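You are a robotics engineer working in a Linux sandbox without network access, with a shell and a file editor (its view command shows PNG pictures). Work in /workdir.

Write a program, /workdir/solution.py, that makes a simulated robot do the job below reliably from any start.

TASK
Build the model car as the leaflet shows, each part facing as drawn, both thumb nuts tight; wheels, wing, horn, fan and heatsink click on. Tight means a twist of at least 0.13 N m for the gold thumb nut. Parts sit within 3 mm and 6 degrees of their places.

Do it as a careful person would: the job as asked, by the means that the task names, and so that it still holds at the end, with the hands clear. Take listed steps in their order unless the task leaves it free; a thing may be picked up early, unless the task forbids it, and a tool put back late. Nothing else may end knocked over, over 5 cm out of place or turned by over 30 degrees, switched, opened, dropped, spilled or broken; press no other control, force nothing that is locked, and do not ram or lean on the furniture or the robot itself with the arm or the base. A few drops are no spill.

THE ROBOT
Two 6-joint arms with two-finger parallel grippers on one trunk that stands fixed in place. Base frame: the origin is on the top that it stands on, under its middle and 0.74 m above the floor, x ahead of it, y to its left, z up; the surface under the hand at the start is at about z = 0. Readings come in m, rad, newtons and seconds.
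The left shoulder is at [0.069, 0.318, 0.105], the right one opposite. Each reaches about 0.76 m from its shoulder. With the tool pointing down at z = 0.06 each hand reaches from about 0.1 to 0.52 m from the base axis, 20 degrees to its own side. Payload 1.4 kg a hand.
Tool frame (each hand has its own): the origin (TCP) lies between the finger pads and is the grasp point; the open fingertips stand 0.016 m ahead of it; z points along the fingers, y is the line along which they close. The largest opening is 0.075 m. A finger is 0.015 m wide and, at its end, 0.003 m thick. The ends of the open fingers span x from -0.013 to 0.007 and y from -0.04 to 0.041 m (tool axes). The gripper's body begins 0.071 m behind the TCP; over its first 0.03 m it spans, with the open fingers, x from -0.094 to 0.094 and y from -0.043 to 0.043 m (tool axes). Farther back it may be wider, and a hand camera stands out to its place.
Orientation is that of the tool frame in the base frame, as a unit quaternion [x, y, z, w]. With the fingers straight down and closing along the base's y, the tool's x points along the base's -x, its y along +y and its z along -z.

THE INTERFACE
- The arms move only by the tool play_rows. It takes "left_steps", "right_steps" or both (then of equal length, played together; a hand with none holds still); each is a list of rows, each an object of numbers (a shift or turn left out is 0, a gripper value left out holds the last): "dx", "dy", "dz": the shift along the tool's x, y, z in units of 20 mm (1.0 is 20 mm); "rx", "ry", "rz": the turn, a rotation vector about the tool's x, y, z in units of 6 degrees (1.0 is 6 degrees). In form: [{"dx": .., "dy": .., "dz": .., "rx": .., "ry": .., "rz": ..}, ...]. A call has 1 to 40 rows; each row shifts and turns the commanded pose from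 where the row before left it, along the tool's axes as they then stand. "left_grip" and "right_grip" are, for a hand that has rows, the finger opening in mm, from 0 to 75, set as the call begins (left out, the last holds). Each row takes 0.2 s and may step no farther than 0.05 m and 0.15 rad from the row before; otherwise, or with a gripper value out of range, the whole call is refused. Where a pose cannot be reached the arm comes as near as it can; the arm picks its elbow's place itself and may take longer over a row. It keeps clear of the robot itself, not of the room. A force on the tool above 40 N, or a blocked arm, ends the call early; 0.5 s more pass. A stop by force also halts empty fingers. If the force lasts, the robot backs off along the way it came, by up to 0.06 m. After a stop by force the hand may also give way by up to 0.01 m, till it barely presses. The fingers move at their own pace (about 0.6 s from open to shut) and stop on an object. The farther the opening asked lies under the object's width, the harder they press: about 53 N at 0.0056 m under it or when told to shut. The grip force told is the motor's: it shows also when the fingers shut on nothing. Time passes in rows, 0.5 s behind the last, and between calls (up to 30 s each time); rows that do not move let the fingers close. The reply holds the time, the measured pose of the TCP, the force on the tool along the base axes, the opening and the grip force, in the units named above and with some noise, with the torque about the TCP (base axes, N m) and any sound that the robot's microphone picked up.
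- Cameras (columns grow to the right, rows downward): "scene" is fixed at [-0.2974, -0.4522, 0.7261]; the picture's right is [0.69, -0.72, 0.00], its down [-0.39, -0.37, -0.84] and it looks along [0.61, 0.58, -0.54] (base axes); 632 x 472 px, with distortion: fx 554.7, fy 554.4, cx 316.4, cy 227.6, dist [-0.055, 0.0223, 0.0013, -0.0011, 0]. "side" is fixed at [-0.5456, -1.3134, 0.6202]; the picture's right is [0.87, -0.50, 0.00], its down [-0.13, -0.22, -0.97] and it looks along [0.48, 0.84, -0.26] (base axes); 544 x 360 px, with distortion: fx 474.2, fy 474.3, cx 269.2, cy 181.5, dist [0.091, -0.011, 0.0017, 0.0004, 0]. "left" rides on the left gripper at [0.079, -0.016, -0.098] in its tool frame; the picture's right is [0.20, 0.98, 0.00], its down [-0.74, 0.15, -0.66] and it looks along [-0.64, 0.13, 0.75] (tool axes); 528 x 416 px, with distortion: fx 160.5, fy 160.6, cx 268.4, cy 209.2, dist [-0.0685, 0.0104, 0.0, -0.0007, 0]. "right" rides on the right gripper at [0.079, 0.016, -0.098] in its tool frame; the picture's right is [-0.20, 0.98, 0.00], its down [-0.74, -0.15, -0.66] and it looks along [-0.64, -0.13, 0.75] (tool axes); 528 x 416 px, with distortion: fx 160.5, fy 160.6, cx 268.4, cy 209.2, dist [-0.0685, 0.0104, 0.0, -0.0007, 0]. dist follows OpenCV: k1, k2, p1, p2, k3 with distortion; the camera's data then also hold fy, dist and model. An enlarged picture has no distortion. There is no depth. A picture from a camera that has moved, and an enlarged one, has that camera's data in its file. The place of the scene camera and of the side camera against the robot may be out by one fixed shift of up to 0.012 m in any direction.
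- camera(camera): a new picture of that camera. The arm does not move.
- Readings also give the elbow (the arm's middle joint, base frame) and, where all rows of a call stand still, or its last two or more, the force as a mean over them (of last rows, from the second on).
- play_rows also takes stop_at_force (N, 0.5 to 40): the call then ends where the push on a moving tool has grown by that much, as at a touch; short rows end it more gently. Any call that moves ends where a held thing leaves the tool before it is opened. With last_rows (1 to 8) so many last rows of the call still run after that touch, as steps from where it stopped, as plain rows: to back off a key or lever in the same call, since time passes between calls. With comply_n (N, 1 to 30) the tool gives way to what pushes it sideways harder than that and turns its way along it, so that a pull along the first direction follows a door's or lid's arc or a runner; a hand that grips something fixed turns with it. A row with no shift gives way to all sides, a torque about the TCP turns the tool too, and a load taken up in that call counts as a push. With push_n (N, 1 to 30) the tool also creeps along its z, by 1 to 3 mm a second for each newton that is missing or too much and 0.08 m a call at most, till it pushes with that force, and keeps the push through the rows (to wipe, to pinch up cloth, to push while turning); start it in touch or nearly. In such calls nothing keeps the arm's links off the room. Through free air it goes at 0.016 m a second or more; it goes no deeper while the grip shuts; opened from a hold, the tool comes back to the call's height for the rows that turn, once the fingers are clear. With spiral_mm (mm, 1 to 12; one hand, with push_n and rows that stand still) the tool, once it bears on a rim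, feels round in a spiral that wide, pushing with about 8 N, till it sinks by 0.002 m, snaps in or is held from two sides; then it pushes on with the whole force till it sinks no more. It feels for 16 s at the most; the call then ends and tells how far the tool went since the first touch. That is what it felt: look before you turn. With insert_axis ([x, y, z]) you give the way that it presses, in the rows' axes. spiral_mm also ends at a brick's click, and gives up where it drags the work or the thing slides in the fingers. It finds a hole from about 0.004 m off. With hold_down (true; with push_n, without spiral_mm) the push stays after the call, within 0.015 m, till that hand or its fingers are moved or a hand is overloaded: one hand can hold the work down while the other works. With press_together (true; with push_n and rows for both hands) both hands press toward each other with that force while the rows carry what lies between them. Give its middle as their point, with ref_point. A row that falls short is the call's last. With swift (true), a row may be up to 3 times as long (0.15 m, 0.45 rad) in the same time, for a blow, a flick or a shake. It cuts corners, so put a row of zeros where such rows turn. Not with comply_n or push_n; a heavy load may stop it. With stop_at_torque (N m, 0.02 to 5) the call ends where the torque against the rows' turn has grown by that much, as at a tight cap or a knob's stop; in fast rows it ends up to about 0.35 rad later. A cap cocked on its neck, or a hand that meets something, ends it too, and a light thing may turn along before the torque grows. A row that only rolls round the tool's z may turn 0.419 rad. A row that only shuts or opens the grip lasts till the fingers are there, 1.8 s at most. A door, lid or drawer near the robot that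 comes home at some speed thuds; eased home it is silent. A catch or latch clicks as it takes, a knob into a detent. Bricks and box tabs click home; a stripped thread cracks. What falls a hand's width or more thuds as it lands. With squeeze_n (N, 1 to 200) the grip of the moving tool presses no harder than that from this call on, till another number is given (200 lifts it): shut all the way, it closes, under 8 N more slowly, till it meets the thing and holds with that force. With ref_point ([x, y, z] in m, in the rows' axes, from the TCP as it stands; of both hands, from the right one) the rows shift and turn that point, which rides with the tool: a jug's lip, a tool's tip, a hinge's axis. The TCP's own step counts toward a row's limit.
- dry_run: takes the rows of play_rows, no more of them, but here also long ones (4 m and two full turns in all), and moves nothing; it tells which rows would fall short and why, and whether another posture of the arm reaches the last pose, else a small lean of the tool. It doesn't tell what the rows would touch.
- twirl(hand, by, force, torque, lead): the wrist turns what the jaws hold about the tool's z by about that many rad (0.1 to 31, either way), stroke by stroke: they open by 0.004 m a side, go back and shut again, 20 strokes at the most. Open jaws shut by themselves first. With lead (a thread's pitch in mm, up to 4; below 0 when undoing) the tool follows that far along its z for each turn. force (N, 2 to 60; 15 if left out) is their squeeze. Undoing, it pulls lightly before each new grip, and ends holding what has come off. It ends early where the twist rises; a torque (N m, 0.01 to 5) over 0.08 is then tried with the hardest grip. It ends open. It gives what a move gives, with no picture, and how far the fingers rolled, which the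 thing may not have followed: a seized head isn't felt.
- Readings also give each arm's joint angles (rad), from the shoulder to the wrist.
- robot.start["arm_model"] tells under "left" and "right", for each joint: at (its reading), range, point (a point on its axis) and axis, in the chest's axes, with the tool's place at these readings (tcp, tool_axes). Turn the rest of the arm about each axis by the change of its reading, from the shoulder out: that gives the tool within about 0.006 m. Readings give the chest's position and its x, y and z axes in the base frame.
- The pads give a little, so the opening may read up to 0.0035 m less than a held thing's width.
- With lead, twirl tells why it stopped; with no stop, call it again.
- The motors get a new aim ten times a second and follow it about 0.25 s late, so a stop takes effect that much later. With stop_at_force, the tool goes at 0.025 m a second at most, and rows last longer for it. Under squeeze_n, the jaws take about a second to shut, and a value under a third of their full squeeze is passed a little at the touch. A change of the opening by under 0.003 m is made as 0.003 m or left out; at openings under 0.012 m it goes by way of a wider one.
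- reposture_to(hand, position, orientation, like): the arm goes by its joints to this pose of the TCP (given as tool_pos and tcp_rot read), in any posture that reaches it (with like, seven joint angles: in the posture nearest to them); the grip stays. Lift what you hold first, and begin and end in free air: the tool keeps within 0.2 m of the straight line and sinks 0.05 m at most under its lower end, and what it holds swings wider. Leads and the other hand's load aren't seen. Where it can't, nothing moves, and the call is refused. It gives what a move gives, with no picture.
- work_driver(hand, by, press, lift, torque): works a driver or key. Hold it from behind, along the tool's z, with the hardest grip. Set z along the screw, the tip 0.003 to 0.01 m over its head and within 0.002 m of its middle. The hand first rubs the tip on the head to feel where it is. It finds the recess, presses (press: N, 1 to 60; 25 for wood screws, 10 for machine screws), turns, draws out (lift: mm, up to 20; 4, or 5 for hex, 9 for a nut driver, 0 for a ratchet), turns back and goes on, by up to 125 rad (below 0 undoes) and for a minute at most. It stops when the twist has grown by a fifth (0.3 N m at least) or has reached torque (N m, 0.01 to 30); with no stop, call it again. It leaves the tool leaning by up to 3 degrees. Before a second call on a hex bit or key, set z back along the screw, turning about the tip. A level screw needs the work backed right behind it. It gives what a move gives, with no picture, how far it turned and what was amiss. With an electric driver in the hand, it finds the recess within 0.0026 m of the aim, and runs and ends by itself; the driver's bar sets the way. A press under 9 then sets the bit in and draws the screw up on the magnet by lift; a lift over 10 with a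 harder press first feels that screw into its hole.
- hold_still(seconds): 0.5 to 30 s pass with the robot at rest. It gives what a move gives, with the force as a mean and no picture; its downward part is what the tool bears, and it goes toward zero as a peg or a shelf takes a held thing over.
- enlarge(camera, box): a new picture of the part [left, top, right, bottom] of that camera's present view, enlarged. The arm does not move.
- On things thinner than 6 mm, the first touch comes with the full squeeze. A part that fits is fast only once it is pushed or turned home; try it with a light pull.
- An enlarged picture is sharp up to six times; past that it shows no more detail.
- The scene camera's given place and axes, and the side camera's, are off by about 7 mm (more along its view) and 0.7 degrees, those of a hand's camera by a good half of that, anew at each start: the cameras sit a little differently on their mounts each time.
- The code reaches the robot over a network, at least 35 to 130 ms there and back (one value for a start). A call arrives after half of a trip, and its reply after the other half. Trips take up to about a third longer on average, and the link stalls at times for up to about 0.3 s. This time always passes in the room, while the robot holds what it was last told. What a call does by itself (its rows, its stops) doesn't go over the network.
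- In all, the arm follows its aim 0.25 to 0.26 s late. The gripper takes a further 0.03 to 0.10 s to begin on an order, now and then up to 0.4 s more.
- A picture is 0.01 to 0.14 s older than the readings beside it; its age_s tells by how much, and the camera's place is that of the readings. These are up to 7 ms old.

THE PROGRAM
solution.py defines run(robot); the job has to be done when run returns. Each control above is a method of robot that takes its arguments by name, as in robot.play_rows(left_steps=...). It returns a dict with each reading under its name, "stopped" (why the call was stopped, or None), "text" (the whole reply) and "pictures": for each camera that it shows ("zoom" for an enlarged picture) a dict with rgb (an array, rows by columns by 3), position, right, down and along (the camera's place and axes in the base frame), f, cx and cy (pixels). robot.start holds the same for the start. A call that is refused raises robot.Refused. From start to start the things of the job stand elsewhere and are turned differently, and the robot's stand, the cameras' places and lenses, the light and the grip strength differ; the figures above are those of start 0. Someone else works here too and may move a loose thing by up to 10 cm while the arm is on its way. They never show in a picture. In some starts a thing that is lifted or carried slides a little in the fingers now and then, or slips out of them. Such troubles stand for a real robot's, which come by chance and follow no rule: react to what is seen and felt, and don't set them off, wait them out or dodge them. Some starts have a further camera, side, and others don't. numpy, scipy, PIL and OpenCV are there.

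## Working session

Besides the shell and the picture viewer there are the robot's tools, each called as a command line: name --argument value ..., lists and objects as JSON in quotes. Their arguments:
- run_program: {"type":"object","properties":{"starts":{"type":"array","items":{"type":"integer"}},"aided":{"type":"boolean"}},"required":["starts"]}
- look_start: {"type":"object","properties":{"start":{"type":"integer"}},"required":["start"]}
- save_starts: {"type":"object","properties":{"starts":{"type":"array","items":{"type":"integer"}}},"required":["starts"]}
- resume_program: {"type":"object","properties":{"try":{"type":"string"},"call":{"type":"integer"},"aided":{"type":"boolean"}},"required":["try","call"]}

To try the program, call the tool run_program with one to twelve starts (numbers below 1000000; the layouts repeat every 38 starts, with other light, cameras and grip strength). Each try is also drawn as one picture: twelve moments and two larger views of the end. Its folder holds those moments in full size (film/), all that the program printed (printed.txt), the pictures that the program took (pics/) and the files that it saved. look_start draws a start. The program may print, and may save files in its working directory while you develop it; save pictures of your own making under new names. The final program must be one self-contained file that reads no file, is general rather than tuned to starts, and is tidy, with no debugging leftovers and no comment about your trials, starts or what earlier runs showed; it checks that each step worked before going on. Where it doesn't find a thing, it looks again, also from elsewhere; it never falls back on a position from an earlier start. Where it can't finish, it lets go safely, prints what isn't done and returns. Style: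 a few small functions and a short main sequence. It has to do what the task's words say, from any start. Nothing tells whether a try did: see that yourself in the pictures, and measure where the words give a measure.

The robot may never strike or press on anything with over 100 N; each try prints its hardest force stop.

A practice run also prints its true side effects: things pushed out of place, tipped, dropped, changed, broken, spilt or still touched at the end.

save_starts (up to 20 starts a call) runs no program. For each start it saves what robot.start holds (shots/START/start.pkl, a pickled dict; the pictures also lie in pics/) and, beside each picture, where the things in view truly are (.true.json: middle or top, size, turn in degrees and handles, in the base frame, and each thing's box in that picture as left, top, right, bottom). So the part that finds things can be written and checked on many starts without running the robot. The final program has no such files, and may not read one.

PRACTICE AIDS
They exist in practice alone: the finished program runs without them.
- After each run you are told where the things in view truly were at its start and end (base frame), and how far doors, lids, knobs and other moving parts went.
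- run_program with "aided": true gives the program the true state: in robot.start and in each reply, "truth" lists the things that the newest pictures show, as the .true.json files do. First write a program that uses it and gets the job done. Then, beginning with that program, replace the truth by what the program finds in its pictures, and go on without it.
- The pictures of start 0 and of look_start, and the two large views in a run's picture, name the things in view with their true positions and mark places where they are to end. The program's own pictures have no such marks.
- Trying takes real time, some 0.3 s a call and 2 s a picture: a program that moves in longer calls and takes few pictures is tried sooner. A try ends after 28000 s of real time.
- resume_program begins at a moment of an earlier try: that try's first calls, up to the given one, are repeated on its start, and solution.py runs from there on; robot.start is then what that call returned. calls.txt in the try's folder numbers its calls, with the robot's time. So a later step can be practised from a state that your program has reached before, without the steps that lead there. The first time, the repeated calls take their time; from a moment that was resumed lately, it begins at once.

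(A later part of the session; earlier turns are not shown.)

```bash
cd /workdir; cat dev/src/50_arm.py; cat dev/at dev/lg dev/sm dev/full
```

```text
# ---------------------------------------------------------------- the arms

FINGER = [(16, -1, 7, -0.2, 2.9), (-7.2, -24.5, 6, 0.3, 7.1), (-55.6, -69, 7.8, 3.9, 25.3)]  # z, x from, x to, y from, y to
PALM = box(-44, 0, 104, 118, -86, -56, "skip") + rod(-44, 0, 32, -185, -86, "skip")
WRIST_BALLS = np.array([(-65, 0, 0, 46), (0, 0, -20, 42), (-40, 0, -60, 46), (0, 0, -74, 48)])
FORE_BALLS = np.array([(0, 0, 0, 55), (-35, 0, 45, 55), (-25, 0, 100, 48), (-15, 0, 150, 45), (-8, 0, 200, 45)])
UPPER_BALLS = np.array([(0, 0, 150, 45), (0, 0, 210, 48)])
HOME = np.array([0, -0.6, 1.3, 1.15, 0, 0])
FLAWS = np.r_[25, 20, 10, rad([0.6, 1, 1.5]), 1.5, 1, 2.5, rad([0.5] * 3), rad([0.7, 0.7, 4, 0.8, 2.5]), rad([0.3, 0.2, 0.3, 0.3])]
BASE, HAND, OFFSETS, SAGGING = slice(0, 6), slice(6, 12), slice(12, 17), slice(17, 21)
STIFFNESS = np.array([80, 80, 80, 10, 10, 10])  # N m/rad
DRAG = np.array([2, 6, 4.5, 5, 3.5, 3]) / 1000  # how far friction keeps each joint behind its command
SAG, PLAY, JITTER = rad([0.45, 0.05, 0.3, -0.4]), rad(0.12), spread(0.3, 0.3, 0.3, 0.08, 0.08, 0.08)


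def fingers(opening, paint="skip"):
    rings = [np.array([(x0, y0, z), (x1, y0, z), (x1, y1, z), (x0, y1, z)]) + (0, opening / 2, 0) for z, x0, x1, y0, y1 in FINGER]
    return [Solid(a * (1, side, 1), b * (1, side, 1), paint) for a, b in zip(rings, rings[1:]) for side in (1, -1)]


def hand_balls():
    """Balls that fill the hand: x, y, z, radius, and how each follows the opening."""
    balls = []
    for z in 14.4, 10, 4, -3, -12, -23, -36, -50:
        x0, x1, y0, y1 = (np.interp(-z, -np.array(FINGER)[:, 0], np.array(FINGER)[:, k]) for k in range(1, 5))
        radius = (y1 - y0) / 2
        for x in np.linspace(x0 + radius, x1 - radius, 2 + int((x1 - x0) / (3 * radius + 3))):
            balls += [(x, side * (y0 + radius), z, radius + 0.03 * (14 - z), side / 2) for side in (1, -1)]
    balls += [(x, y, -74, 18, 0) for x in (-83, -57, -32, -7) for y in (-32, 0, 32)]
    balls += [(-44, 0, z, 35, 0) for z in (-105, -140)] + [(83, 0, -103, 22, 0), (50, 0, -118, 19, 0), (15, 0, -118, 19, 0)]
    return np.array(balls)


HAND_BALLS = hand_balls()


def hand_at(opening, balls=HAND_BALLS):
    return balls[:, :3] + np.multiply.outer(opening, np.outer(balls[:, 4], (0, 1, 0)))


def camera_pose(data):
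    pose = shift(*1000 * np.asarray(data["position"]))
    pose[:3, :3] = Rotation.from_matrix(np.c_[data["right"], data["down"], data["along"]]).as_matrix()
    return pose


LIMBS = [Body(solids) for solids in (box(0, 0, 100, 100, -40, UPPER + 50, "skip"), box(-20, 0, 130, 100, -50, FORE + 45, "skip"),
                                     box(-30, 0, 160, 90, -120, 45, "skip"), PALM + fingers(20) + box(50, 0, 110, 70, -135, -80, "skip"))]


class Arm:
    """One arm. Its readings are off, so it keeps a model of its flaws that it learns from pictures of the chassis."""

    def __init__(self, robot, name):
        self.robot, self.name, self.sign = robot, name, np.array([-1, 1, 1, 1, -1, -1] if name == "left" else [1] * 6)
        axes = 1000 * (np.array(robot.start["arm_model"][name]["point"]) + robot.start["chest position"])
        self.foot = self.base = shift(*axes[0, :2], axes[1, 2])
        self.trim, self.holding, self.snapped, self.held, self.felt = HERE, None, False, 0.0, None
        self.q, self.slack, self.load, self.grasp, self.shunned = np.zeros(6), 0.0, None, None, []
        self.take(robot.start)
        self.command, self.opening = self.reading, self.width
        self.mount = inv(self.foot @ self.reading) @ camera_pose(robot.start["pictures"][name])
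        self.lens = {key: value for key, value in robot.start["pictures"][name].items()}
        self.flaws, self.doubt, self.sightings = np.zeros(len(FLAWS)), np.diag(FLAWS ** 2), []
        self.belief = self.flaws, inv(self.doubt)
        self.balls = HAND_BALLS.copy()
        self.balls[-3:, 1] = self.mount[1, 3] * np.array([1, 0.6, 0.3])

    def take(self, reply):
        """Takes over the readings of a reply."""
        angles = (np.array(reply[self.name + "_joint angles"])[[0, 1, 3, 4, 5, 6]] - [0, 0, 0, 0, np.pi / 2, 0]) * self.sign
        self.reading = links(angles)[3]
        self.reading[:3, 3] = 1000 * np.array(reply[self.name + "_tool_pos"]) - self.foot[:3, 3]
        q = solve(self.reading)
        q = q if np.abs(q - angles).max() < 0.004 else angles
        self.slack, self.q = np.clip(self.slack - (q[0] - self.q[0]), -PLAY, PLAY), q
        self.reply, self.width = reply, 1000 * reply[self.name + "_width"]
        for sound in re.findall(r"\b(snap|pop)\b", reply.get("text", "")):
            self.snapped = sound == "snap"

    # ---- where things truly are

    @staticmethod
    def errors(q, flaws):
        """True joint angles less their readings: fixed offsets, and the sag under the arm's weight."""
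        upper, fore, wrist, tool = links(q)
        elbow, heel, hand = (norm(frame[..., :2, 3], axis=-1) for frame in (fore, wrist @ shift(z=-WRIST), tool @ shift(-44, 0, -90)))
        loads = np.stack([(hand + 0.8 * heel + 0.8 * elbow) / 1000, (hand + 0.8 * heel - 1.8 * elbow) / 500, (hand - heel) / 150,
                          np.sin(q[..., 4])], -1)
        return np.r_[0, flaws[OFFSETS]] + loads * (SAG + flaws[SAGGING]) @ np.eye(4, 6, 1)

    def frames(self, q, flaws=None):
        """The links and the tool in the world, at these readings."""
        flaws = self.flaws if flaws is None else flaws
        *frames, tool = (self.trim @ self.base @ motion(flaws[BASE]) @ frame for frame in links(q + self.errors(q, flaws)))
        return *frames, tool @ motion(flaws[HAND])

    def joints(self, tool, margin=0.01):
        """The readings at which the tool is truly at these poses; NaN where it can't get."""
        true = solve(inv(self.trim @ self.base @ motion(self.flaws[BASE])) @ tool @ inv(motion(self.flaws[HAND])))
        q = true - self.errors(true - np.r_[0, self.flaws[OFFSETS]], self.flaws)
        return np.where(((q > LOWEST + margin) & (q < HIGHEST - margin)).all(-1, keepdims=True), q, np.nan)

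    def nearest(self, tool):
        """The readings that bring the tool to a pose or, if that is just out of reach, close to it."""
        q = self.joints(tool, -0.25)
        if not np.isnan(q[0]):
            found = least_squares(lambda q: step_of(inv(tool) @ self.frames(q)[3]) * (1, 1, 1, 50, 50, 50),
                                  np.clip(q, LOWEST + 0.011, HIGHEST - 0.011), bounds=(LOWEST + 0.01, HIGHEST - 0.01), max_nfev=8)
            if norm(found.fun) < 6:
                return found.x
        raise Trouble(f"the {self.name} arm can't reach that far")

    @property
    def posture(self):
        return self.q + [self.slack, 0, 0, 0, 0, 0]

    @property
    def tool(self):
        return self.frames(self.posture)[3]

    def sensitivity(self, q):
        """How each flaw moves the camera, in the world's axes."""
        back = inv(self.frames(q)[3])
        return np.stack([step_of(self.frames(q, self.flaws + 1e-4 * probe)[3] @ back) / 1e-4 for probe in np.eye(len(FLAWS))], -1)

    def camera_doubt(self):
        slopes, to_world = self.sensitivity(self.posture), adjoint(self.tool @ self.mount)
        return slopes @ self.doubt @ slopes.T + to_world @ JITTER @ to_world.T

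    def learn(self, camera, told):
        """Adds where a picture shows the camera to be, and fits the flaws to all such pictures."""
        self.trim, to_world = HERE, adjoint(camera)
        self.sightings.append((self.posture, camera, inv(inv(told + 1e-9 * np.eye(6)) + to_world @ JITTER @ to_world.T)))
        postures, cameras, trusts = (np.array(column) for column in zip(*self.sightings))
        slopes, (believed, trust) = self.sensitivity(postures), self.belief
        for round_ in range(4):
            misses = step_of(cameras @ inv(self.frames(postures)[3] @ self.mount))
            weights = trusts / (1 + np.einsum("ni,nij,nj->n", misses, trusts, misses) / 12 * (round_ > 0))[:, None, None]
            weighted = slopes.swapaxes(1, 2) @ weights
            self.doubt = inv((weighted @ slopes).sum(0) + trust)
            self.flaws = self.flaws + self.doubt @ (np.einsum("nij,nj->i", weighted, misses) - trust @ (self.flaws - believed))
        self.trim = camera @ inv(self.tool @ self.mount)

    def allow_for_play(self, times=1):
        """Sums up the pictures so far, and allows that the chassis has since shifted on its stand."""
        into_base = adjoint(inv(self.base))
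        self.doubt[BASE, BASE] += times ** 2 * into_base @ spread(0.7, 1.2, 0, 0, 0, 0.25) @ into_base.T
        self.belief, self.sightings = (self.flaws, inv(self.doubt)), []

    def room(self, q, scene, opening, load=np.zeros((0, 3))):
        """How far each ball of the hand, of its load (points in the tool's frame) and of the arm stays from a scene."""
        upper, fore, wrist, tool = self.frames(q)
        groups = [(tool, hand_at(opening, self.balls), self.balls[:, 3]), (tool, load, np.full(load.shape[-2], 0.5))]
        groups += [(frame, balls[:, :3], balls[:, 3]) for frame, balls in ((wrist, WRIST_BALLS), (fore, FORE_BALLS), (upper, UPPER_BALLS))]
        centres = np.concatenate([carry(frame, points) for frame, points, _ in groups], -2)
        radii, held = np.concatenate([radii for _, _, radii in groups]), len(self.balls) + load.shape[-2]
        room = clearance(scene, centres, radii)
        local = carry(inv(upper), centres[..., :held, :])
        local[..., 2] -= np.clip(local[..., 2], 0, UPPER)
        room[..., :held] = np.minimum(room[..., :held], norm(local, axis=-1) - radii[:held] - np.where(radii[:held] < 15, 56, 44))
        return room

    def cargo(self):
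        return carry(inv(self.grasp), self.load.skin) if self.load else np.zeros((0, 3))

    def bulk(self):
        """The arm where it rests while the other one works."""
        return zip(LIMBS, self.frames(HOME if self.holding is None else self.holding))

    def hand(self):
        """What the hand hides from its own camera."""
        return Body(fingers(self.width) + PALM), self.tool

    # ---- moving

    def rows(self, poses):
        steps = step_of(inv(np.r_[[self.command], poses[:-1]]) @ poses) / np.repeat([20, rad(6)], 3)
        return {self.name + "_steps": [dict(zip(("dx", "dy", "dz", "rx", "ry", "rz"), map(float, step))) for step in steps]}

    def allows(self, tool):
        """Whether the robot's own guard lets the hand come to a pose."""
        q = self.joints(tool)
        above = np.r_[q[0], HOME[1:]]
        postures = np.r_[np.linspace(self.q, above, 9)[1:], np.linspace(above, q, 9)[1:]]
        return "last pose" not in self.robot.dry_run(**self.rows(links(postures)[3]))["text"]

    def play(self, postures, grip=None, **options):
        """Plays rows through these readings. Tells whether they all ran."""
        poses = links(np.array(postures))[3] if len(postures) else self.command[None]
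        poses = np.concatenate([straight(last, pose, 48, 8.4) for last, pose in zip([self.command, *poses], poses)])
        if grip is not None:
            self.opening = options[self.name + "_grip"] = float(np.clip(grip, 0, 75))
        for chunk in np.array_split(poses, 1 + (len(poses) - 1) // 40):
            before = self.q  #DEV
            try:
                self.take(self.robot.play_rows(**self.rows(chunk), **options))
            except self.robot.Refused as refusal:
                raise Trouble(refusal) from refusal
            self.command = chunk[-1]
            note_reply(self, options, before, chunk)  #DEV
            halted = self.reply["stopped"] or "out of reach" in self.reply["text"]
            if halted:
                self.command = self.reading
            if self.load and self.width < self.held / 2:
                part, self.load = self.load, None
                part.lose(self.tool[:3, 3])
                raise Trouble(f"the {part.name} has slipped out of the fingers")
            if halted:
                return False
        return True

    def through(self, corners):
        """Postures, a row apart, that lead by the joints from the command through these corners."""
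        postures, last = [], solve(self.command)
        for corner in corners:
            samples = links(np.linspace(last, corner, 11))[3]
            far, turned = gap(samples[:-1], samples[1:])
            count = 1 + int(10 * max(far.max() / 32, turned.max() / 7.5))
            postures += [*np.linspace(last, corner, count + 1)[1:], corner]
            last = corner
        return postures

    def swing(self, corners, grip=None):
        self.trim = HERE
        if not self.play(self.through(corners)[:-1], grip):
            raise Trouble(f"the {self.name} arm was stopped on its way")
        self.restate(self.command)

    def loaded(self, q, spot, force):
        """The command at which the soft joints, held at a posture, press a spot of the tool's frame with just that force."""
        points = carry(self.frames(q + np.eye(7, 6, -1) / 1000)[3], [spot])[:, 0]
        return np.clip(q + (points[1:] - points[0]) @ force / STIFFNESS, LOWEST + 0.01, HIGHEST - 0.01)

    def bear(self, point, force):
        return self.play(self.through([self.loaded(self.q, carry(inv(self.tool), [point])[0], force)]))

    def restate(self, command):
        """Gives a pose close by outright: rows only add to the last command, and a push or a stop shifts that."""
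        pose = self.foot @ command
        try:
            self.take(self.robot.reposture_to(hand=self.name, position=list(pose[:3, 3] / 1000), like=self.reply[self.name + "_joint angles"],
                                              orientation=list(Rotation.from_matrix(pose[:3, :3]).as_quat())))
            self.command = command
        except self.robot.Refused as refusal:
            log("  REFUSED", refusal)  #DEV
            self.command = self.reading

    def line(self, goal, pace):
        tools = straight(self.tool, goal, pace, 4)
        return np.array([self.nearest(tool) if np.isnan(q[0]) else q for tool, q in zip(tools, self.joints(tools))])

    def slide(self, goal, pace=10.0, **options):
        postures = self.line(goal, pace)
        return self.play(postures + DRAG * np.clip((postures[-1] - self.q) / 0.004, -1, 1), **options)

    def settle(self, goal, within=0.5, tries=8, free=(0, 0, 1)):
        """Nudges the command till the joints' friction has let the tool come to a pose; along one way it may be further off."""
        for _ in range(tries):
            miss = (self.tool - goal)[:3, 3]
            note_settle(self, goal)  #DEV
            if norm(miss - 0.6 * (miss @ free) * np.array(free)) < within and gap(self.tool, goal)[1] < 0.6 + within:
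                return
            target = self.line(goal, 100)[-1]
            if not self.play([target + 0.7 * (solve(self.command) - target) + 0.7 * np.clip(target - self.posture, -0.02, 0.02)]):
                return

    def ease(self, goal, pace=9.0):
        """Goes to a pose by stages, so that the hand doesn't stray, nor press on if something is in its way."""
        for tool in straight(self.tool, goal, pace, 4):
            self.slide(tool, 4.5)
            if gap(self.tool, tool)[0] > 3.5: log("    ease", (self.tool - tool)[:3, 3])  #DEV
            if gap(self.tool, tool)[0] > max(13 if self.load else 9, (norm(self.reading[:2, 3]) / 177) ** 2):
                raise Trouble(f"something is in the way of the {self.name} hand")
            self.settle(tool, 1.2, 2, (0, 0, 0))

    def grip(self, opening, **options):
        self.play([], opening, **options)

    # ---- seeing

    def picture(self, point=None, radius=None):
        """A picture from the hand; with a point, an enlarged one of the ball round it."""
        camera = self.tool @ self.mount
        if point is None:
            return Picture(self.robot.camera(camera=self.name)["pictures"][self.name], camera)
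        wide = Picture(self.lens, camera)
        corners = wide.pixels(point + radius * unit(np.array(list(itertools.product((-1, 0, 1), repeat=3)))))
        zoom = np.clip((wide.size / np.ptp(corners, axis=0)).min(), 1.1, 5)
        corner = np.clip((corners.min(0) + corners.max(0) - wide.size / zoom) / 2, 0, wide.size - wide.size / zoom)
        frame = [int(value) for value in np.r_[corner, corner + wide.size / zoom]]
        return Picture(self.robot.enlarge(camera=self.name, box=frame)["pictures"]["zoom"], camera)

    def find_fingers(self):
        """Corrects the camera's place on the hand by where it sees the open fingers."""
        picture, body = self.picture(carry(self.tool, [(0, 0, -4)])[0], 42), Body(fingers(self.width, "black"))
        backdrop = (Body(box(0, 0, 2000, 2000, 200, 210, "table")), self.tool)
        guesses = [fit(picture, body, self.tool @ shift(*offset), spread(5, 5, 5, 0.03, 0.03, 0.03), [backdrop], (4, 2))[0]
                   for offset in np.r_[5 * np.eye(3), -5 * np.eye(3)]]
        pose, _, share = max((fit(picture, body, guess, spread(2, 2, 2, 0.2, 0.2, 0.2), [backdrop], (1, 1)) for guess in guesses),
                             key=lambda result: result[2])
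        log("fingers", self.name, share, step_of(inv(self.tool) @ pose) * DEG); show("fingers", picture, body, pose, [backdrop])  #DEV
        if share > 0.4:
            self.mount = inv(pose) @ picture.pose
        return share > 0.4


#!/bin/bash
# at run from to : log lines between these calls
d=$(ls -d /workdir/runs/*$1* | tail -1)
awk -v a=$2 -v b=$3 '{n=substr($1,2)+0} n>=a && n<=b' $d/log.txt | grep -v "stops so far" | grep -v "${X:-suspect\|\] view \|sight \|direct \|CMP}" | sed 's/  */ /g; s/\[ /[/g; s/ t[0-9]* c[0-9]*\]/]/; s/; the commanded pose.*\] F/ F/' | cut -c1-${W:-140} | head -${N:-50}
#!/bin/bash
# lg [run] : log without the survey noise; X = more to leave out, N = lines, W = width
d=${1:-$(ls -d /workdir/runs/* | tail -1)}; [ -d "$d" ] || d=$(ls -d /workdir/runs/*$1* | tail -1)
grep -v "suspect\|\] view \|sight \|direct \|CMP\|${X:-in hand\|look }" $d/log.txt | sed 's/  */ /g; s/\[ /[/g; s/ t[0-9]* c[0-9]*\]/]/' | cut -c1-${W:-150} | sed -n "${F:-1},\$p" | head -${N:-60}
#!/bin/bash
# sm batch : troubles and the end of these runs
for d in /workdir/runs/$1*; do echo "== $(basename $d) fitted $(grep -c FITTED $d/log.txt) $(tail -1 $d/log.txt | cut -c1-100)"
grep "TROUBLE\|GIVEUP\|Error\|MISSING\|REFUSED\|stopped in\|NOTE.*left the\|out of reach" $d/log.txt | grep -v "sank and bears" | sed 's/  */ /g; s/ t[0-9]* c[0-9]*\]/]/; s/TROUBLE //' | cut -c1-${W:-110} | uniq -f1 | head -${N:-8}; done
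#!/bin/bash
# freezes the present build for a batch and writes a wrapper that runs it whole
cd /workdir; python3 dev/build.py; d=/tmp/frozen/$(date +%H%M%S); mkdir -p $d; cp dev/car.py dev/devrun.py $d; sed -i "s#sys.path.insert(0,'/workdir/dev')#sys.path.append('/workdir/dev')#" $d/devrun.py
cat > solution.py <<F
import sys; sys.path.insert(0,'$d')
from devrun import *
def run(robot): guard(full,robot)
F
```

```bash
cd /workdir; cat dev/src/60_cell.py dev/src/70_survey.py
```

```text
# ---------------------------------------------------------------- the bench as the robot knows it

TRUNK = Body(rod(0, 0, 62, 0, 65, "skip") + rod(0, 0, 40, 65, 700, "skip"))
FOOT = Body(box(-35, 0, 84, 212, 0, 10, "skip") + box(-30, 0, 94, 176, 0, 57, "skip") + box(-28, 0, 100, 70, 0, 108, "skip"))
WORKING = np.array([0, 0.45, 1.3, 1.4, 0, 0])
LIFTS = [(-8, 0, 4), (0, -10, 4), (-16, 0, 8), (-20, 12, 4), (-12, -12, 12), (-30, 10, 10), (-40, 25, 0), (-35, 0, 20)]


class Cell:
    def __init__(self, robot):
        self.robot, self.arms, self.parts = robot, [Arm(robot, "left"), Arm(robot, "right")], kit()
        self.strap = next(part for part in self.parts if part.name == "strap")
        self.random, self.mounts, self.bench, self.rod_rack, self.busy = np.random.default_rng(0), HERE, HERE, HERE, None

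    def robot_body(self):
        return [(TRUNK, self.mounts)] + [(FOOT, arm.base @ shift(*arm.flaws[:2], -arm.foot[2, 3])) for arm in self.arms]

    def scene(self, arm, *without):
        """Everything that an arm could run into or that could be in its view, but these parts."""
        other = self.arms[arm is self.arms[0]]
        parts = [(part.body, part.pose) for part in self.parts if part.pose is not None and part not in without and part is not arm.load]
        return [(TABLE, HERE), (CHASSIS, HERE), (RACKS, self.bench), (ROD_RACK, self.rod_rack), (ROOM, self.bench), *self.robot_body(), *other.bulk(), *parts]

    def view(self, arm, *without):
        """The scene, with the arm's own hand and load."""
        load = [(arm.load.body, arm.tool @ inv(arm.grasp))] if arm.load and arm.load not in without else []
        return self.scene(arm, *without) + [arm.hand()] + load

    def route(self, arm, goal, opening, extra=(), margin=14.0):
        """Postures by which an arm gets to a goal without touching anything; with a smaller margin if it has to be."""
        scene, load = self.scene(arm) + list(extra), arm.cargo()
        ends = np.array([arm.q, goal])
        spare, places = arm.room(ends, scene, opening, load), arm.frames(ends)[3]

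        def free(start, end):
            postures = np.linspace(start, end, 3 + int(np.abs(end - start) @ (550, 550, 400, 250, 200, 130) / 20))
            far, turned = gap(places[:, None], arm.frames(postures)[3])
            allowed = np.minimum(spare, spare.min(1, keepdims=True) + 4)[:, None] - 1 + 0.2 * (far + turned)[..., None]
            return (arm.room(postures, scene, opening, load) > np.minimum(allowed.min(0), margin)).all()

        if free(*ends):
            return [goal]
        trees = [[arm.q]], [[goal]]
        for attempt, side in itertools.product(range(70), (0, 1)):
            if attempt < len(LIFTS):
                path, step = trees[side][0], np.r_[0, rad(LIFTS[attempt]), 0, 0]
            else:
                path = trees[side][self.random.integers(len(trees[side]))]
                step = (HOME - path[-1]) * self.random.uniform(0, 0.5, 6) + self.random.normal(0, 0.15, 6)
            path = path + [np.clip(path[-1] + step, LOWEST + 0.03, HIGHEST - 0.03)]
            if free(*path[-2:]):
                trees[side].append(path)
                for other in sorted(trees[1 - side], key=lambda other: norm(other[-1] - path[-1]))[:4]:
                    if free(path[-1], other[-1]):
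                        return (other + path[::-1] if side else path + other[::-1])[1:]
        if margin < 4:
            raise Trouble(f"no free way for the {arm.name} arm")
        return self.route(arm, goal, opening, extra, margin - 5.5)

    def make_way(self, arm):
        """Sends the other arm home, unless it holds the car down."""
        other = self.arms[arm is self.arms[0]]
        if np.abs(other.q - HOME).max() > 0.1 and other.holding is None:
            other.swing(self.route(other, HOME, other.opening))

    def travel(self, arm, goal, opening=None, extra=()):
        self.make_way(arm)
        self.busy, width = arm, arm.width if opening is None else max(arm.width, opening)
        arm.swing(self.route(arm, goal, width, extra), opening)

    def roomy(self, arm, tool, way, opening):
        """The first pose along a way at which the hand and its load are well clear of everything, or else the best."""
        tools = shift(*np.outer(way, range(0, 60, 6))) @ tool
        postures = arm.joints(tools, -0.02)
        count = np.argmax(np.r_[np.isnan(postures[:, 0]), True])
        if not count:
            return tool
        rooms = arm.room(postures[:count], self.scene(arm), opening, arm.cargo()).min(1)
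        rooms[np.minimum.accumulate(rooms) < min(1, rooms[0] - 2)] = -np.inf
        return tools[np.argmax(np.minimum(rooms, 13) - np.arange(count) / 9)]

    def approach(self, arm, tool, way, opening=None):
        """Takes the hand to a pose, at last straight against a way."""
        start = self.roomy(arm, tool, way, arm.width if opening is None else opening)
        self.travel(arm, arm.nearest(start), opening)
        if gap(start, tool)[0] > 1:
            arm.slide(tool)

    def withdraw(self, arm, way):
        goal = self.roomy(arm, arm.tool, way, arm.width)
        if gap(arm.tool, goal)[0] > 1:
            arm.slide(goal)

    def back_off(self, arm):
        """Takes the empty hand away from what it was at: back along its fingers, then up."""
        self.withdraw(arm, -arm.tool[:3, 2])
        self.withdraw(arm, UP)

    def sight(self, arm, picture, roughly=False):
        """Sets a picture's pose right by the chassis in it, and lets the arm learn from that."""
        others, guesses = [entry for entry in self.view(arm) if entry[0] is not CHASSIS], [HERE]
        if roughly:
            eye = picture.pose
            tipped = [eye @ turn("x", angle) @ inv(eye) for angle in rad([0, 3.5, -3.5])[:1 if arm.sightings else 3]]
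            guesses += [pose for _, pose in search(picture, CHASSIS, tipped, 20 if arm.sightings else 45, others[:1])]
        doubt = arm.camera_doubt() * 2
        pose, told, share = max((fit(picture, CHASSIS, guess, doubt, others, (3, 2, 1) if roughly else (2, 1)) for guess in guesses),
                                key=lambda result: result[2])
        log("  sight", arm.name, share, "tcp off", step_of(inv(arm.tool) @ inv(pose) @ arm.tool) * DEG)  #DEV
        if roughly or share < 0.38: show("sight", picture, CHASSIS, pose, others)  #DEV
        if share < 0.38 and not roughly:
            guesses = [HERE] + [pose for _, pose in search(picture, CHASSIS, turn("z", rad([0, -2, 2, -4, 4, -6, 6])), 22, others)[:3]]
            needed, wider = max(0.48, share + 0.18), doubt + spread(3, 4, 0, 0, 0, 1)
            pose, told, share = max((fit(picture, CHASSIS, guess, wider, others, (4, 2, 1)) for guess in guesses), key=lambda result: result[2])
            log("  PUSHED?", share, step_of(pose) * DEG)  #DEV
            if share < needed:
                return
            self.follow(shift(*pose[:2, 3]) @ turn("z", step_of(pose)[5]))
        if share > (0.45 if roughly else 0.38):
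            picture.pose = inv(pose) @ picture.pose
            arm.learn(picture.pose, told)

    def follow(self, pose):
        """Takes the world frame along with the chassis, which has been pushed to a pose."""
        self.mounts, self.bench, self.rod_rack = inv(pose) @ np.array([self.mounts, self.bench, self.rod_rack])
        for arm in self.arms:
            arm.base = inv(pose) @ arm.base
            arm.allow_for_play(2)
        for part in self.parts:
            if part.pose is not None and not part.placed:
                part.pose = inv(pose) @ part.pose

    def viewpoints(self, arm, targets, reach, floor, count=25):
        """Free postures, with all of the arm above some floor, from which the hand's camera is aimed at one of these
        points; and which of the points it then sees."""
        draw, n = self.random.uniform, 1500
        aims = targets[self.random.integers(len(targets), size=n)]
        heading = np.arctan2(*(aims - arm.base[:3, 3]).T[1::-1])
        tools = turn("z", heading) @ turn("y", rad(draw(115, 195, n))) @ turn("x", rad(draw(-40, 40, n))) @ turn("z", rad(draw(-100, 100, n)))
        cameras = tools @ arm.mount
        rays = unit(np.c_[draw(-0.3, 0.3, n), draw(-0.8, -0.4, n), np.ones(n)]) * draw(*reach, (n, 1))
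        tools[:, :3, 3] = aims - cameras[:, :3, 3] - np.einsum("nij,nj->ni", cameras[:, :3, :3], rays)
        postures = arm.joints(tools)
        postures = postures[~np.isnan(postures[:, 0])][:10 * count]
        scene = self.scene(arm)
        postures = postures[arm.room(postures, scene + [layer(floor)], 75).min(1, initial=20) >= 19][:count]
        hand, found = Body(fingers(75) + PALM), []
        for q in postures:
            tool = arm.frames(q)[3]
            found.append((q, visible(Picture(arm.lens, tool @ arm.mount), targets, scene + [(hand, tool)], 1.3 * reach[1])))
        return found


def layer(height):
    """The space up to some height, to keep out of while it is not known what lies on the bench."""
    return Body(box(0, 0, 2000, 3000, 0, height, "skip")), HERE


def visible(picture, points, scene, reach):
    rays = points - picture.pose[:3, 3]
    seen = picture.inside(picture.pixels(points), 18) & (norm(rays, axis=1) < reach) & (unit(rays) @ picture.pose[:3, 2] > 0.45)
    seen[seen] = cast(scene, picture.pose[:3, 3], rays[seen])[0] > 0.99
    return seen


def chassis_in(data):
    """Where a picture shows the chassis in the base frame, and how clearly."""
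    picture, table = Picture(data, camera_pose(data)), [(TABLE, shift(400))]
    guesses = [shift(x, y) for x in (280, 400) for y in range(-240, 601, 120)]
    found = [entry for guess in guesses for entry in search(picture, CHASSIS, [guess], 70, table)]
    fits = [fit(picture, CHASSIS, pose, spread(12, 12, 6, 0.6, 0.6, 2), table, (3, 2, 1)) for _, pose in sorted(found, key=lambda entry: -entry[0])[:3]]
    return max(((share, pose) for pose, _, share in fits), key=lambda entry: entry[0], default=(0, HERE))


def get_bearings(cell):
    """Folds the arms, finds the chassis, and lets each arm learn its flaws by looking at it from many postures."""
    share, pose = chassis_in(cell.robot.start["pictures"]["scene"])
    for arm in cell.arms:
        arm.swing([arm.q + rad([0, -12, -2, 0, 0, 0]), np.r_[arm.q[0], HOME[1:]], HOME], 75)
    for camera in cell.robot.start["pictures"]:
        if share < 0.33:
            share, pose = chassis_in(cell.robot.camera(camera=camera)["pictures"][camera])
    log("chassis", share, step_of(pose) * DEG)  #DEV
    if share < 0.33:
        raise Trouble("the chassis is nowhere to be seen")
    cell.mounts = inv(shift(*pose[:2, 3]) @ turn("z", step_of(pose)[5]))
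    for arm in cell.arms:
        arm.base = cell.mounts @ arm.foot
    marks = np.array([(x, y, DECK + 9.0) for x in (-45, 0, 45) for y in range(-180, 181, 45)])
    for arm in cell.arms:
        arm.base, steady = cell.mounts @ arm.foot, False
        for _ in range(12):
            floor = 85 if arm.sightings else 125
            views = cell.viewpoints(arm, marks, (190 if arm.sightings else 260, max(330, norm(arm.base[:2, 3]) - 300)), floor)
            if not views or len(arm.sightings) >= 7:
                break
            q = max(views, key=lambda view: view[1].sum() * min([2.5] + [norm((view[0] - old[0]) * (2, 1, 1, 1, 2, 1)) for old in arm.sightings]))[0]
            cell.travel(arm, q, extra=[layer(floor - 20)])
            steady = steady or arm.find_fingers()
            cell.sight(arm, arm.picture(np.array([0, 0, DECK]), 140), roughly=len(arm.sightings) < 4)
        cell.mounts = shift(*(arm.frames(WORKING)[3] - arm.base @ links(WORKING)[3])[:2, 3]) @ cell.mounts
        log("mounts", step_of(inv(cell.mounts)) * DEG)  #DEV
        log("flaws", arm.name, arm.flaws * np.r_[DEG, DEG, [57.3] * 9])  #DEV


# ---------------------------------------------------------------- finding the parts

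HUES = dict(green=(-175, -116), lime=(-116, -85), yellow=(-88, -56), orange=(-54, -10), red=(-14, 22), purple=(30, 90), blue=(100, 165))
SHADES = dict(dark=(0, 0.46), grey=(0.17, 0.62), metal=(0.36, 0.9))
TINTS = dict(black="dark", foam="grey", steel="metal", gold="yellow", rotor="orange", **{name: name for name in HUES})
NEAR, FAR = np.array([-385, -520, -50]), np.array([345, 510, 200])  # corners of the stretch of bench to be searched
SIGHT = 330


def tints(rgb):
    """Which of these colours, given as shares of the bench's own, have each tint."""
    tones, value = np.log(rgb + 0.06), rgb.max(-1)
    colour = tones[..., 0] - tones[..., 1] + 1j * (tones[..., 2] - tones[..., 1])
    hue, strength = np.angle(colour, deg=True), np.abs(colour)
    masks = {name: (strength > 0.33) & (hue > low) & (hue < high) for name, (low, high) in HUES.items()}
    masks.update({name: (strength < 0.28) & (value > low) & (value < high) for name, (low, high) in SHADES.items()})
    masks["metal"] |= (strength < 0.28) & (value > 1.15)
    return masks


def bare_bench(picture, scene):
    """Where a picture should show nothing but the bench. Notes the colour that the bench has there."""
    grid = np.mgrid[1:picture.size[1]:4, 1:picture.size[0]:4][::-1].transpose(1, 2, 0)
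    bare = (cast(scene, picture.pose[:3, 3], picture.rays(grid))[1] == "table").reshape(grid.shape[:2])
    bare = cv2.erode(cv2.resize(bare.astype(np.uint8), tuple(picture.size), interpolation=cv2.INTER_NEAREST), np.ones((5, 5))) > 0
    colours = picture.rgb[bare] if bare.sum() > 500 else picture.rgb.reshape(-1, 3)
    picture.white = np.median(colours[colours.sum(1) >= np.median(colours.sum(1))], 0)
    return bare


def suspects(picture, scene):
    """Sharp blots of colour on the bench that nothing known accounts for: their tint and their place in the picture."""
    bare, found = bare_bench(picture, scene), []
    steep = cv2.morphologyEx(logarithm(picture.tones()), cv2.MORPH_GRADIENT, np.ones((3, 3))).max(2) > 0.2
    masks = tints(picture.rgb / picture.white)
    for tint in *HUES, "dark", "grey":
        mask = cv2.morphologyEx((masks[tint] & bare & (steep | (tint != "grey"))).astype(np.uint8), cv2.MORPH_CLOSE, np.ones((5, 5) if tint == "grey" else (3, 3)))
        _, _, stats, middles = cv2.connectedComponentsWithStats(mask)
        for area, pixel in zip(stats[1:, cv2.CC_STAT_AREA], middles[1:]):
            point = picture.on_level(pixel, 8)
            far = norm(point - picture.pose[:3, 3])
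            size = area * (far / picture.focal[0]) ** 2
            if far < SIGHT and picture.inside(pixel, 10) and not outside(point, NEAR, FAR)[0] and area > 5 and size > (20 if tint in HUES else 120):
                found.append((tint, pixel))
    return found


def showing(picture, part, pose, others):
    """Points of a picture at which a part should show, its paint at each, and what share of the part they are."""
    corners = picture.pixels(carry(pose, part.body.corners))
    grid = np.stack(np.meshgrid(*np.linspace(corners.min(0), corners.max(0), 36).T), -1).reshape(-1, 2)
    eye, rays = picture.pose[:3, 3], picture.rays(grid)
    reach, paints, _ = cast([(part.body, pose)], eye, rays)
    shown = picture.inside(grid) & (reach < cast(others, eye, rays)[0])
    return grid[shown], paints[shown], shown.sum() / max(1, np.isfinite(reach).sum())


def likeness(picture, part, pose, others):
    """How well a picture has a part's colours where they should be; less if little of the part is in view."""
    pixels, paints, share = showing(picture, part, pose, others)
    if len(pixels) < 20:
        return 0.0
    masks = tints(sample(picture.rgb, pixels[None])[0] / picture.white)
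    proper = {paint: masks[TINTS[paint]][paints == paint] for paint in TINTS if (paints == paint).sum() > 8}
    least = min((hits.mean() / 0.38 for hits in proper.values() if len(hits) > 0.015 * len(paints)), default=1)
    plain = np.concatenate([hits for paint, hits in proper.items() if paint != "rotor"] + [[0.5]])
    return plain.mean() ** 2 * min(1, least) * min(1, 0.4 + share)


def merit(picture, part, pose, share, others):
    """How well a part matches a picture by the share of its edges and, less so for the sake of glare, by its colours."""
    return share * (0.35 + 0.65 * likeness(picture, part, pose, others))


def recognise(picture, part, point, radius, others, bonus=0.0):
    """The likeliest pose of a part that lies near a point of the bench, and how well it matches."""
    yaws = np.arange(0, 359 / len(part.folds), 360 / (24 if part.body.radius < 45 else 48))
    poses = shift(*point[:2]) @ turn("z", rad(yaws)) @ shift(*-part.body.middle[:2])
    best = 0.0, None
    for _, guess in search(picture, part.body, poses, radius, others)[:4]:
        pose, _, share = fit(picture, part.body, guess, spread(4, 4, 1.2, 0.3, 0.3, 8), others, (3, 2, 1), 6)
        if (clearance(others[1:], carry(pose, part.skin), 0) < 0).mean() < 0.2:
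            best = max(best, (share * likeness(picture, part, pose, others), pose), key=lambda entry: entry[0])
    return best[0] + bonus, best[1]


def examine(cell, arm):
    """Looks closely at whatever the hand's camera shows that could be a missing part. Gives the picture, and the places
    that are worth another look."""
    wide, leads = arm.picture(), []
    show("wide", wide)  #DEV
    for tint, pixel in suspects(wide, cell.view(arm)):
        parts = {part.name: part for part in cell.parts if part.pose is None and tint in part.tints}.values()
        others, point = cell.view(arm), wide.on_level(pixel, 8)[0]
        if not parts or cast(others, wide.pose[:3, 3], wide.rays(pixel))[1][0] != "table":
            continue
        picture = arm.picture(point, 20 + 1.2 * max(part.body.radius for part in parts))
        bare_bench(picture, others)
        results = [(*recognise(picture, part, wide.on_level(pixel, part.body.middle[2])[0], 14 + 0.4 * part.body.radius, others), part)
                   for part in parts]
        match, pose, part = max(results, key=lambda result: result[0])
        log("  suspect", tint, point, [(r[2].name, round(float(r[0]), 2)) for r in results], step_of(pose) * DEG if match else ""); show(f"{tint}_{part.name}_{match:.2f}", picture, part.body if match else None, pose, others)  #DEV
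        if match > 0.28:
            part.pose = pose
        elif match > 0.13 or tint in HUES:
            leads.append(point)
    return wide, leads


def survey(cell, wanted, near=None):
    """Looks over the bench, first near a point if one is given, till the wanted parts are found."""
    points = np.array([(x, y, 8.0) for x in range(NEAR[0], FAR[0], 20) for y in range(NEAR[1], FAR[1], 20)])
    points = points[clearance([(CHASSIS, HERE), (RACKS, HERE), (ROD_RACK, HERE), (ROOM, HERE), *cell.robot_body()], points, 0) > 2]
    worth, chances = np.where(outside(points, CHASSIS.low, CHASSIS.high) < 30, 3.0, 1.0), np.full(len(points), 3.0)
    if near is not None:
        worth *= 1 + 30 * np.exp(-norm(points - near, axis=1) / 80)
    for _ in range(45):
        if all(part.pose is not None for part in wanted):
            return
        targets = cell.random.choice(len(points), 400, p=worth / worth.sum())
        views = [(arm, q, seen) for arm in cell.arms for q, seen in cell.viewpoints(arm, points[targets], (120, SIGHT / 1.3), 42, 20)]
        if not views:
            continue
        arm, q, _ = max(views, key=lambda view: view[2].sum() * (1 if view[0] is cell.busy else 0.7))
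        worth[targets[~np.any([seen for _, _, seen in views], 0)]] *= 0.7
        try:
            cell.travel(arm, q, 75, [layer(42)])
        except Trouble:
            continue
        wide, leads = examine(cell, arm)
        seen = visible(wide, points, cell.view(arm), SIGHT - 10)
        log("view", arm.name, seen.sum(), worth[seen].sum() / worth.sum(), (worth > 0.9).sum(), [part.name for part in wanted if part.pose is None])  #DEV
        worth[seen] *= 0.03
        close = (norm(points[:, None] - np.reshape(leads, (-1, 3)), axis=2) < 25).any(1)
        worth[close] = np.maximum(worth[close], 1.5 * chances[close])
        chances[close] -= 1
    if any(part.pose is None for part in wanted[:1]):
        raise Impasse(f"the {wanted[0].name} is nowhere to be seen")
```

```bash
cd /workdir; grep -A14 CRASH runs/047_start159/log.txt | cut -c1-160 | head -30; N=70 X="suspect\|\] view \|sight \|CMP\|in hand\|settle" dev/at 047_start159 280 700
```

```text
[691 t1044 c161] CRASH Traceback (most recent call last):
  File "/tmp/frozen/040136/devrun.py", line 28, in guard
    try: return f(*a)
                ~^^^^
  File "/tmp/frozen/040136/devrun.py", line 95, in prepass
    if p.slot is None: persist(cell,p,True)
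                       ~~~~~~~^^^^^^^^^^^^^
  File "/tmp/frozen/040136/car.py", line 2131, in persist
    dislodge(cell, part, aside)
    ~~~~~~~~^^^^^^^^^^^^^^^^^^^
  File "/tmp/frozen/040136/car.py", line 2085, in dislodge
    shoves += [] if cell.strap.placed else [(rake, *plan_stroke(cell, part))]
                                                    ~~~~~~~~~~~^^^^^^^^^^^^
  File "/tmp/frozen/040136/car.py", line 1415, in plan_stroke
    starts, best = departures(cell, strap), (np.inf,)
[283] crept 3 {} moved [0.11 -0.49 -5.64] F [1.0, -1.3, 5.2]
[290] stroke horn right 49.78 push [-0. -60. 0.] entry [0. 0. 0.] grasp [0. 1. 13.] axis [-0.13 0.77 0.63] hand [0.16 0.64 -0.75]
[290] dislodge horn inf 49.78
[295] look strap [0.83 0.83] [0.27 -1.73 0.95 0.08 -0.21 0.3 ] at [-144.99 -2.61 10. 0.21 -0.18 0.58]
[299] look strap [0.83 0.83] [0.45 0.29 -0.12 0.05 -0.24 -0.17] at [-144.54 -2.32 9.88 0.26 -0.41 0.41]
[304] gripped 16.2 of 17.0 opening 41.0 [0.36 -0.86 -1.02]
[310] look horn [0. 0. -0.03] [0. 0. 0. 0. 0. -0.] at [-75.19 -51.01 0. 0. 0. -79.43]
[310] rake look [0. 0. 0.]
[314] rake 0 [0.22 -1.42 -0.5 -0.45 -0.14 -0.28]
[316] rake 1 [-1.2 -0.49 -0.75 0.03 0.25 0.02]
[318] rake 2 [-0.73 -0.63 -0.55 -0.22 0.26 -0.13]
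[326] crept 3 {} moved [0.06 -0.53 -1.69] F [1.7, 2.9, 3.8]
[333] dislodge horn 14.63 inf
[333] direct horn inf ideal 0.45 [14.63 15.54]
[333] plan horn left total 14.84 [-171.64 237.13] way [0. 0. 38.] width 37.0 tilt 12.0 skew 45.0 cost 16.36
[341] look horn [0.33 0.33 0.33] [-0.9 -0.4 -2.69 0.04 -0.22 1.08] at [-74.66 -97.67 -2.69 -0.04 -0.22 -37.72]
[347] look horn [0.39 0.35 0.34] [-0.18 -1.09 -0.28 0.24 0.22 -1.25] at [-75.47 -98.42 -2.97 0.26 -0.09 -38.97]
[352] gripped 7.2 of 37.0 opening 55.0 [-0.18 -0.96 2.14]
[353] TROUBLE the fingers missed the horn 
[358] dislodge horn inf inf
[358] direct wing 7.08 ideal 2.83 [6.64 6.15]
[358] plan wing right total 13.63 [-103.5 -365.46] way [0. 0. 38.] width 2.2 tilt 0.0 skew 0.0 cost 7.0
[366] look wing [0.5 0.5 0.47] [0.77 2.86 -1.87 -1.85 -0.79 -0.33] at [-99.59 -227.37 -1.87 -1.97 -0.48 -19.1 ]
[371] look wing [0.43 0.42 0.46] [0.76 0.23 -0.23 0.42 0.05 0.07] at [-98.79 -227.4 -2.09 -1.54 -0.49 -19.03]
[378] gripped 1.5 of 2.2 opening 26.2 [-0.61 0.27 -0.96]
[380] slid? 0.5 0.51 [2.31 -0.02 -2.95 -0.15 0.95 -0.71]
[384] crept 3 {} moved [0.43 0.29 -2.39] F [0.8, -0.4, 4.0]
[387] stroke horn right 31.91 push [-40. 0. 0.] entry [-29.97 -74.17 0. ] grasp [0. 61.86 14.81] axis [-0.37 -0.93 0. ] hand [0.22 0.54 -0.8
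[387] dislodge horn inf 31.91
[390] look strap [0.64 0.63] [0.49 -0.87 -0.56 0.05 0.37 0.23] at [-146.12 -0.25 9.45 0.58 0.4 -179.52]
[400] look strap [0.33 0.33] [-0.25 0.56 0.25 0.1 0.43 -0.13] at [-145.87 -0.81 9.7 1.25 0.25 -179.64]
[402] ease [0.94 -2.42 -2.53]
[408] gripped 15.9 of 17.0 opening 41.0 [-0.28 0.33 -0.1 ]
[415] look horn [0.59 0.59 0.66] [1.25 1.58 -0.94 0.09 0.24 -1.04] at [-62.66 -96.68 -0.94 0.08 0.24 3.78]
[415] rake look [1.13 1.82 -0.91]
[416] rake 0 [0.16 1.15 -1.29 0.36 -0.09 -0.01]
[420] rake 1 [-0.36 -0.39 -0.23 0.12 0.01 0.03]
[422] rake 2 [-1.06 0.54 -0.39 0.22 0.17 0.02]
[431] crept 3 {} moved [2.07 4.5 -2.67] F [4.5, 0.8, 3.5]
[438] stroke heatsink right 42.35 push [56.57 -56.57 0. ] entry [-56.57 -56.57 0. ] grasp [0. 61.86 14.81] axis [-0.71 -0.71 0. ] hand [0.42
[438] dislodge heatsink inf 42.35
[441] look strap [0.49 0.49] [-0.59 -1.54 -0.99 0.64 0.3 0.16] at [-143.3 2.88 9.38 0.88 0.35 -179.7 ]
[449] look strap [0.35 0.35] [-0.02 0.04 0.11 0.02 0.32 -0.04] at [-143.28 2.84 9.49 1.38 0.32 -179.75]
[456] gripped 15.9 of 17.0 opening 41.0 [-0.05 -0.38 -0.61]
[461] NOTE right None ["right hand out of reach, approached as far as the arm can: row 4 (row 4: the arm would meet the robot's body; short 
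[463] look heatsink [0. -0.03] [0. 0. 0. 0. 0. 0.] at [25.66 -147.87 0. -0. -0. -178.74]
[463] rake look [0. 0. 0.]
[464] NOTE right None ["right hand out of reach, approached as far as the arm can: row 1 (row 1: the arm would meet the robot's body; short 
[465] NOTE right None ["right hand out of reach, approached as far as the arm can: row 1 (row 1: the arm would meet the robot's body; short 
[465] rake 0 [-0.28 0.45 61.22 0.08 -0.07 0. ]
[467] NOTE right stopped in row 17 (right hand): the force on the tool passed its limit at 44 N (the readings are from after the stop) F [-0
[468] NOTE right stopped in row 1 (right hand): the force on the tool passed its limit at 40 N (the readings are from after the stop) F [-0.
[468] rake 1 [4.91 76.23 -14.75 14.26 -1.07 -3.19]
[470] NOTE right stopped in row 19 (right hand): the force on the tool passed its limit at 44 N (the readings are from after the stop) F [-0
[470] rake 2 [103.08 79.55 -10.81 15.45 -19.44 2.1 ]
[472] NOTE right stopped in row 12 (right hand): the force on the tool passed its limit at 45 N (the readings are from after the stop) F [-0
[479] crept 3 {} moved [0.61 1.11 -4.68] F [1.5, -0.5, 1.4]
[493] stroke heatsink right 44.9 push [56.57 -56.57 0. ] entry [-56.57 -56.57 0. ] grasp [0. 61.86 14.81] axis [-0.71 -0.71 0. ] hand [0.42 
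[493] dislodge heatsink inf 44.9
[496] look strap [0.45 0.44] [-1.79 4.88 1.92 0.32 0.42 -0.03] at [-141.45 -3.04 9.19 0.93 0.59 -179.87]
[503] look strap [0.34 0.34] [1.08 0.08 0.52 0.11 0.33 0.29] at [-142.54 -3.12 9.69 1.45 0.41 -179.58]
[505] ease [0.02 -2.68 -2.85]
[510] gripped 15.9 of 17.0 opening 41.0 [-0.21 -0.07 -0.26]
[515] NOTE right None ["right hand out of reach, approached as far as the arm can: row 4 (row 4: the arm would meet the robot's body; short 
[517] look heatsink [0. -0.03] [-0. 0. 0. 0. 0. 0.] at [24.45 -149.47 0. -0. -0. -173.15]
[517] rake look [0. 0. 0.]
[518] NOTE right None ["right hand out of reach, approached as far as the arm can: row 1 (row 1: the arm would meet the robot's body; short 
[519] NOTE right None ["right hand out of reach, approached as far as the arm can: row 1 (row 1: the arm would meet the robot's body; short 
[519] rake 0 [2.36 0.19 63.69 0.15 -0.4 0.25]
[521] NOTE right stopped in row 18 (right hand): the force on the tool passed its limit at 44 N (the readings are from after the stop) F [-1
```

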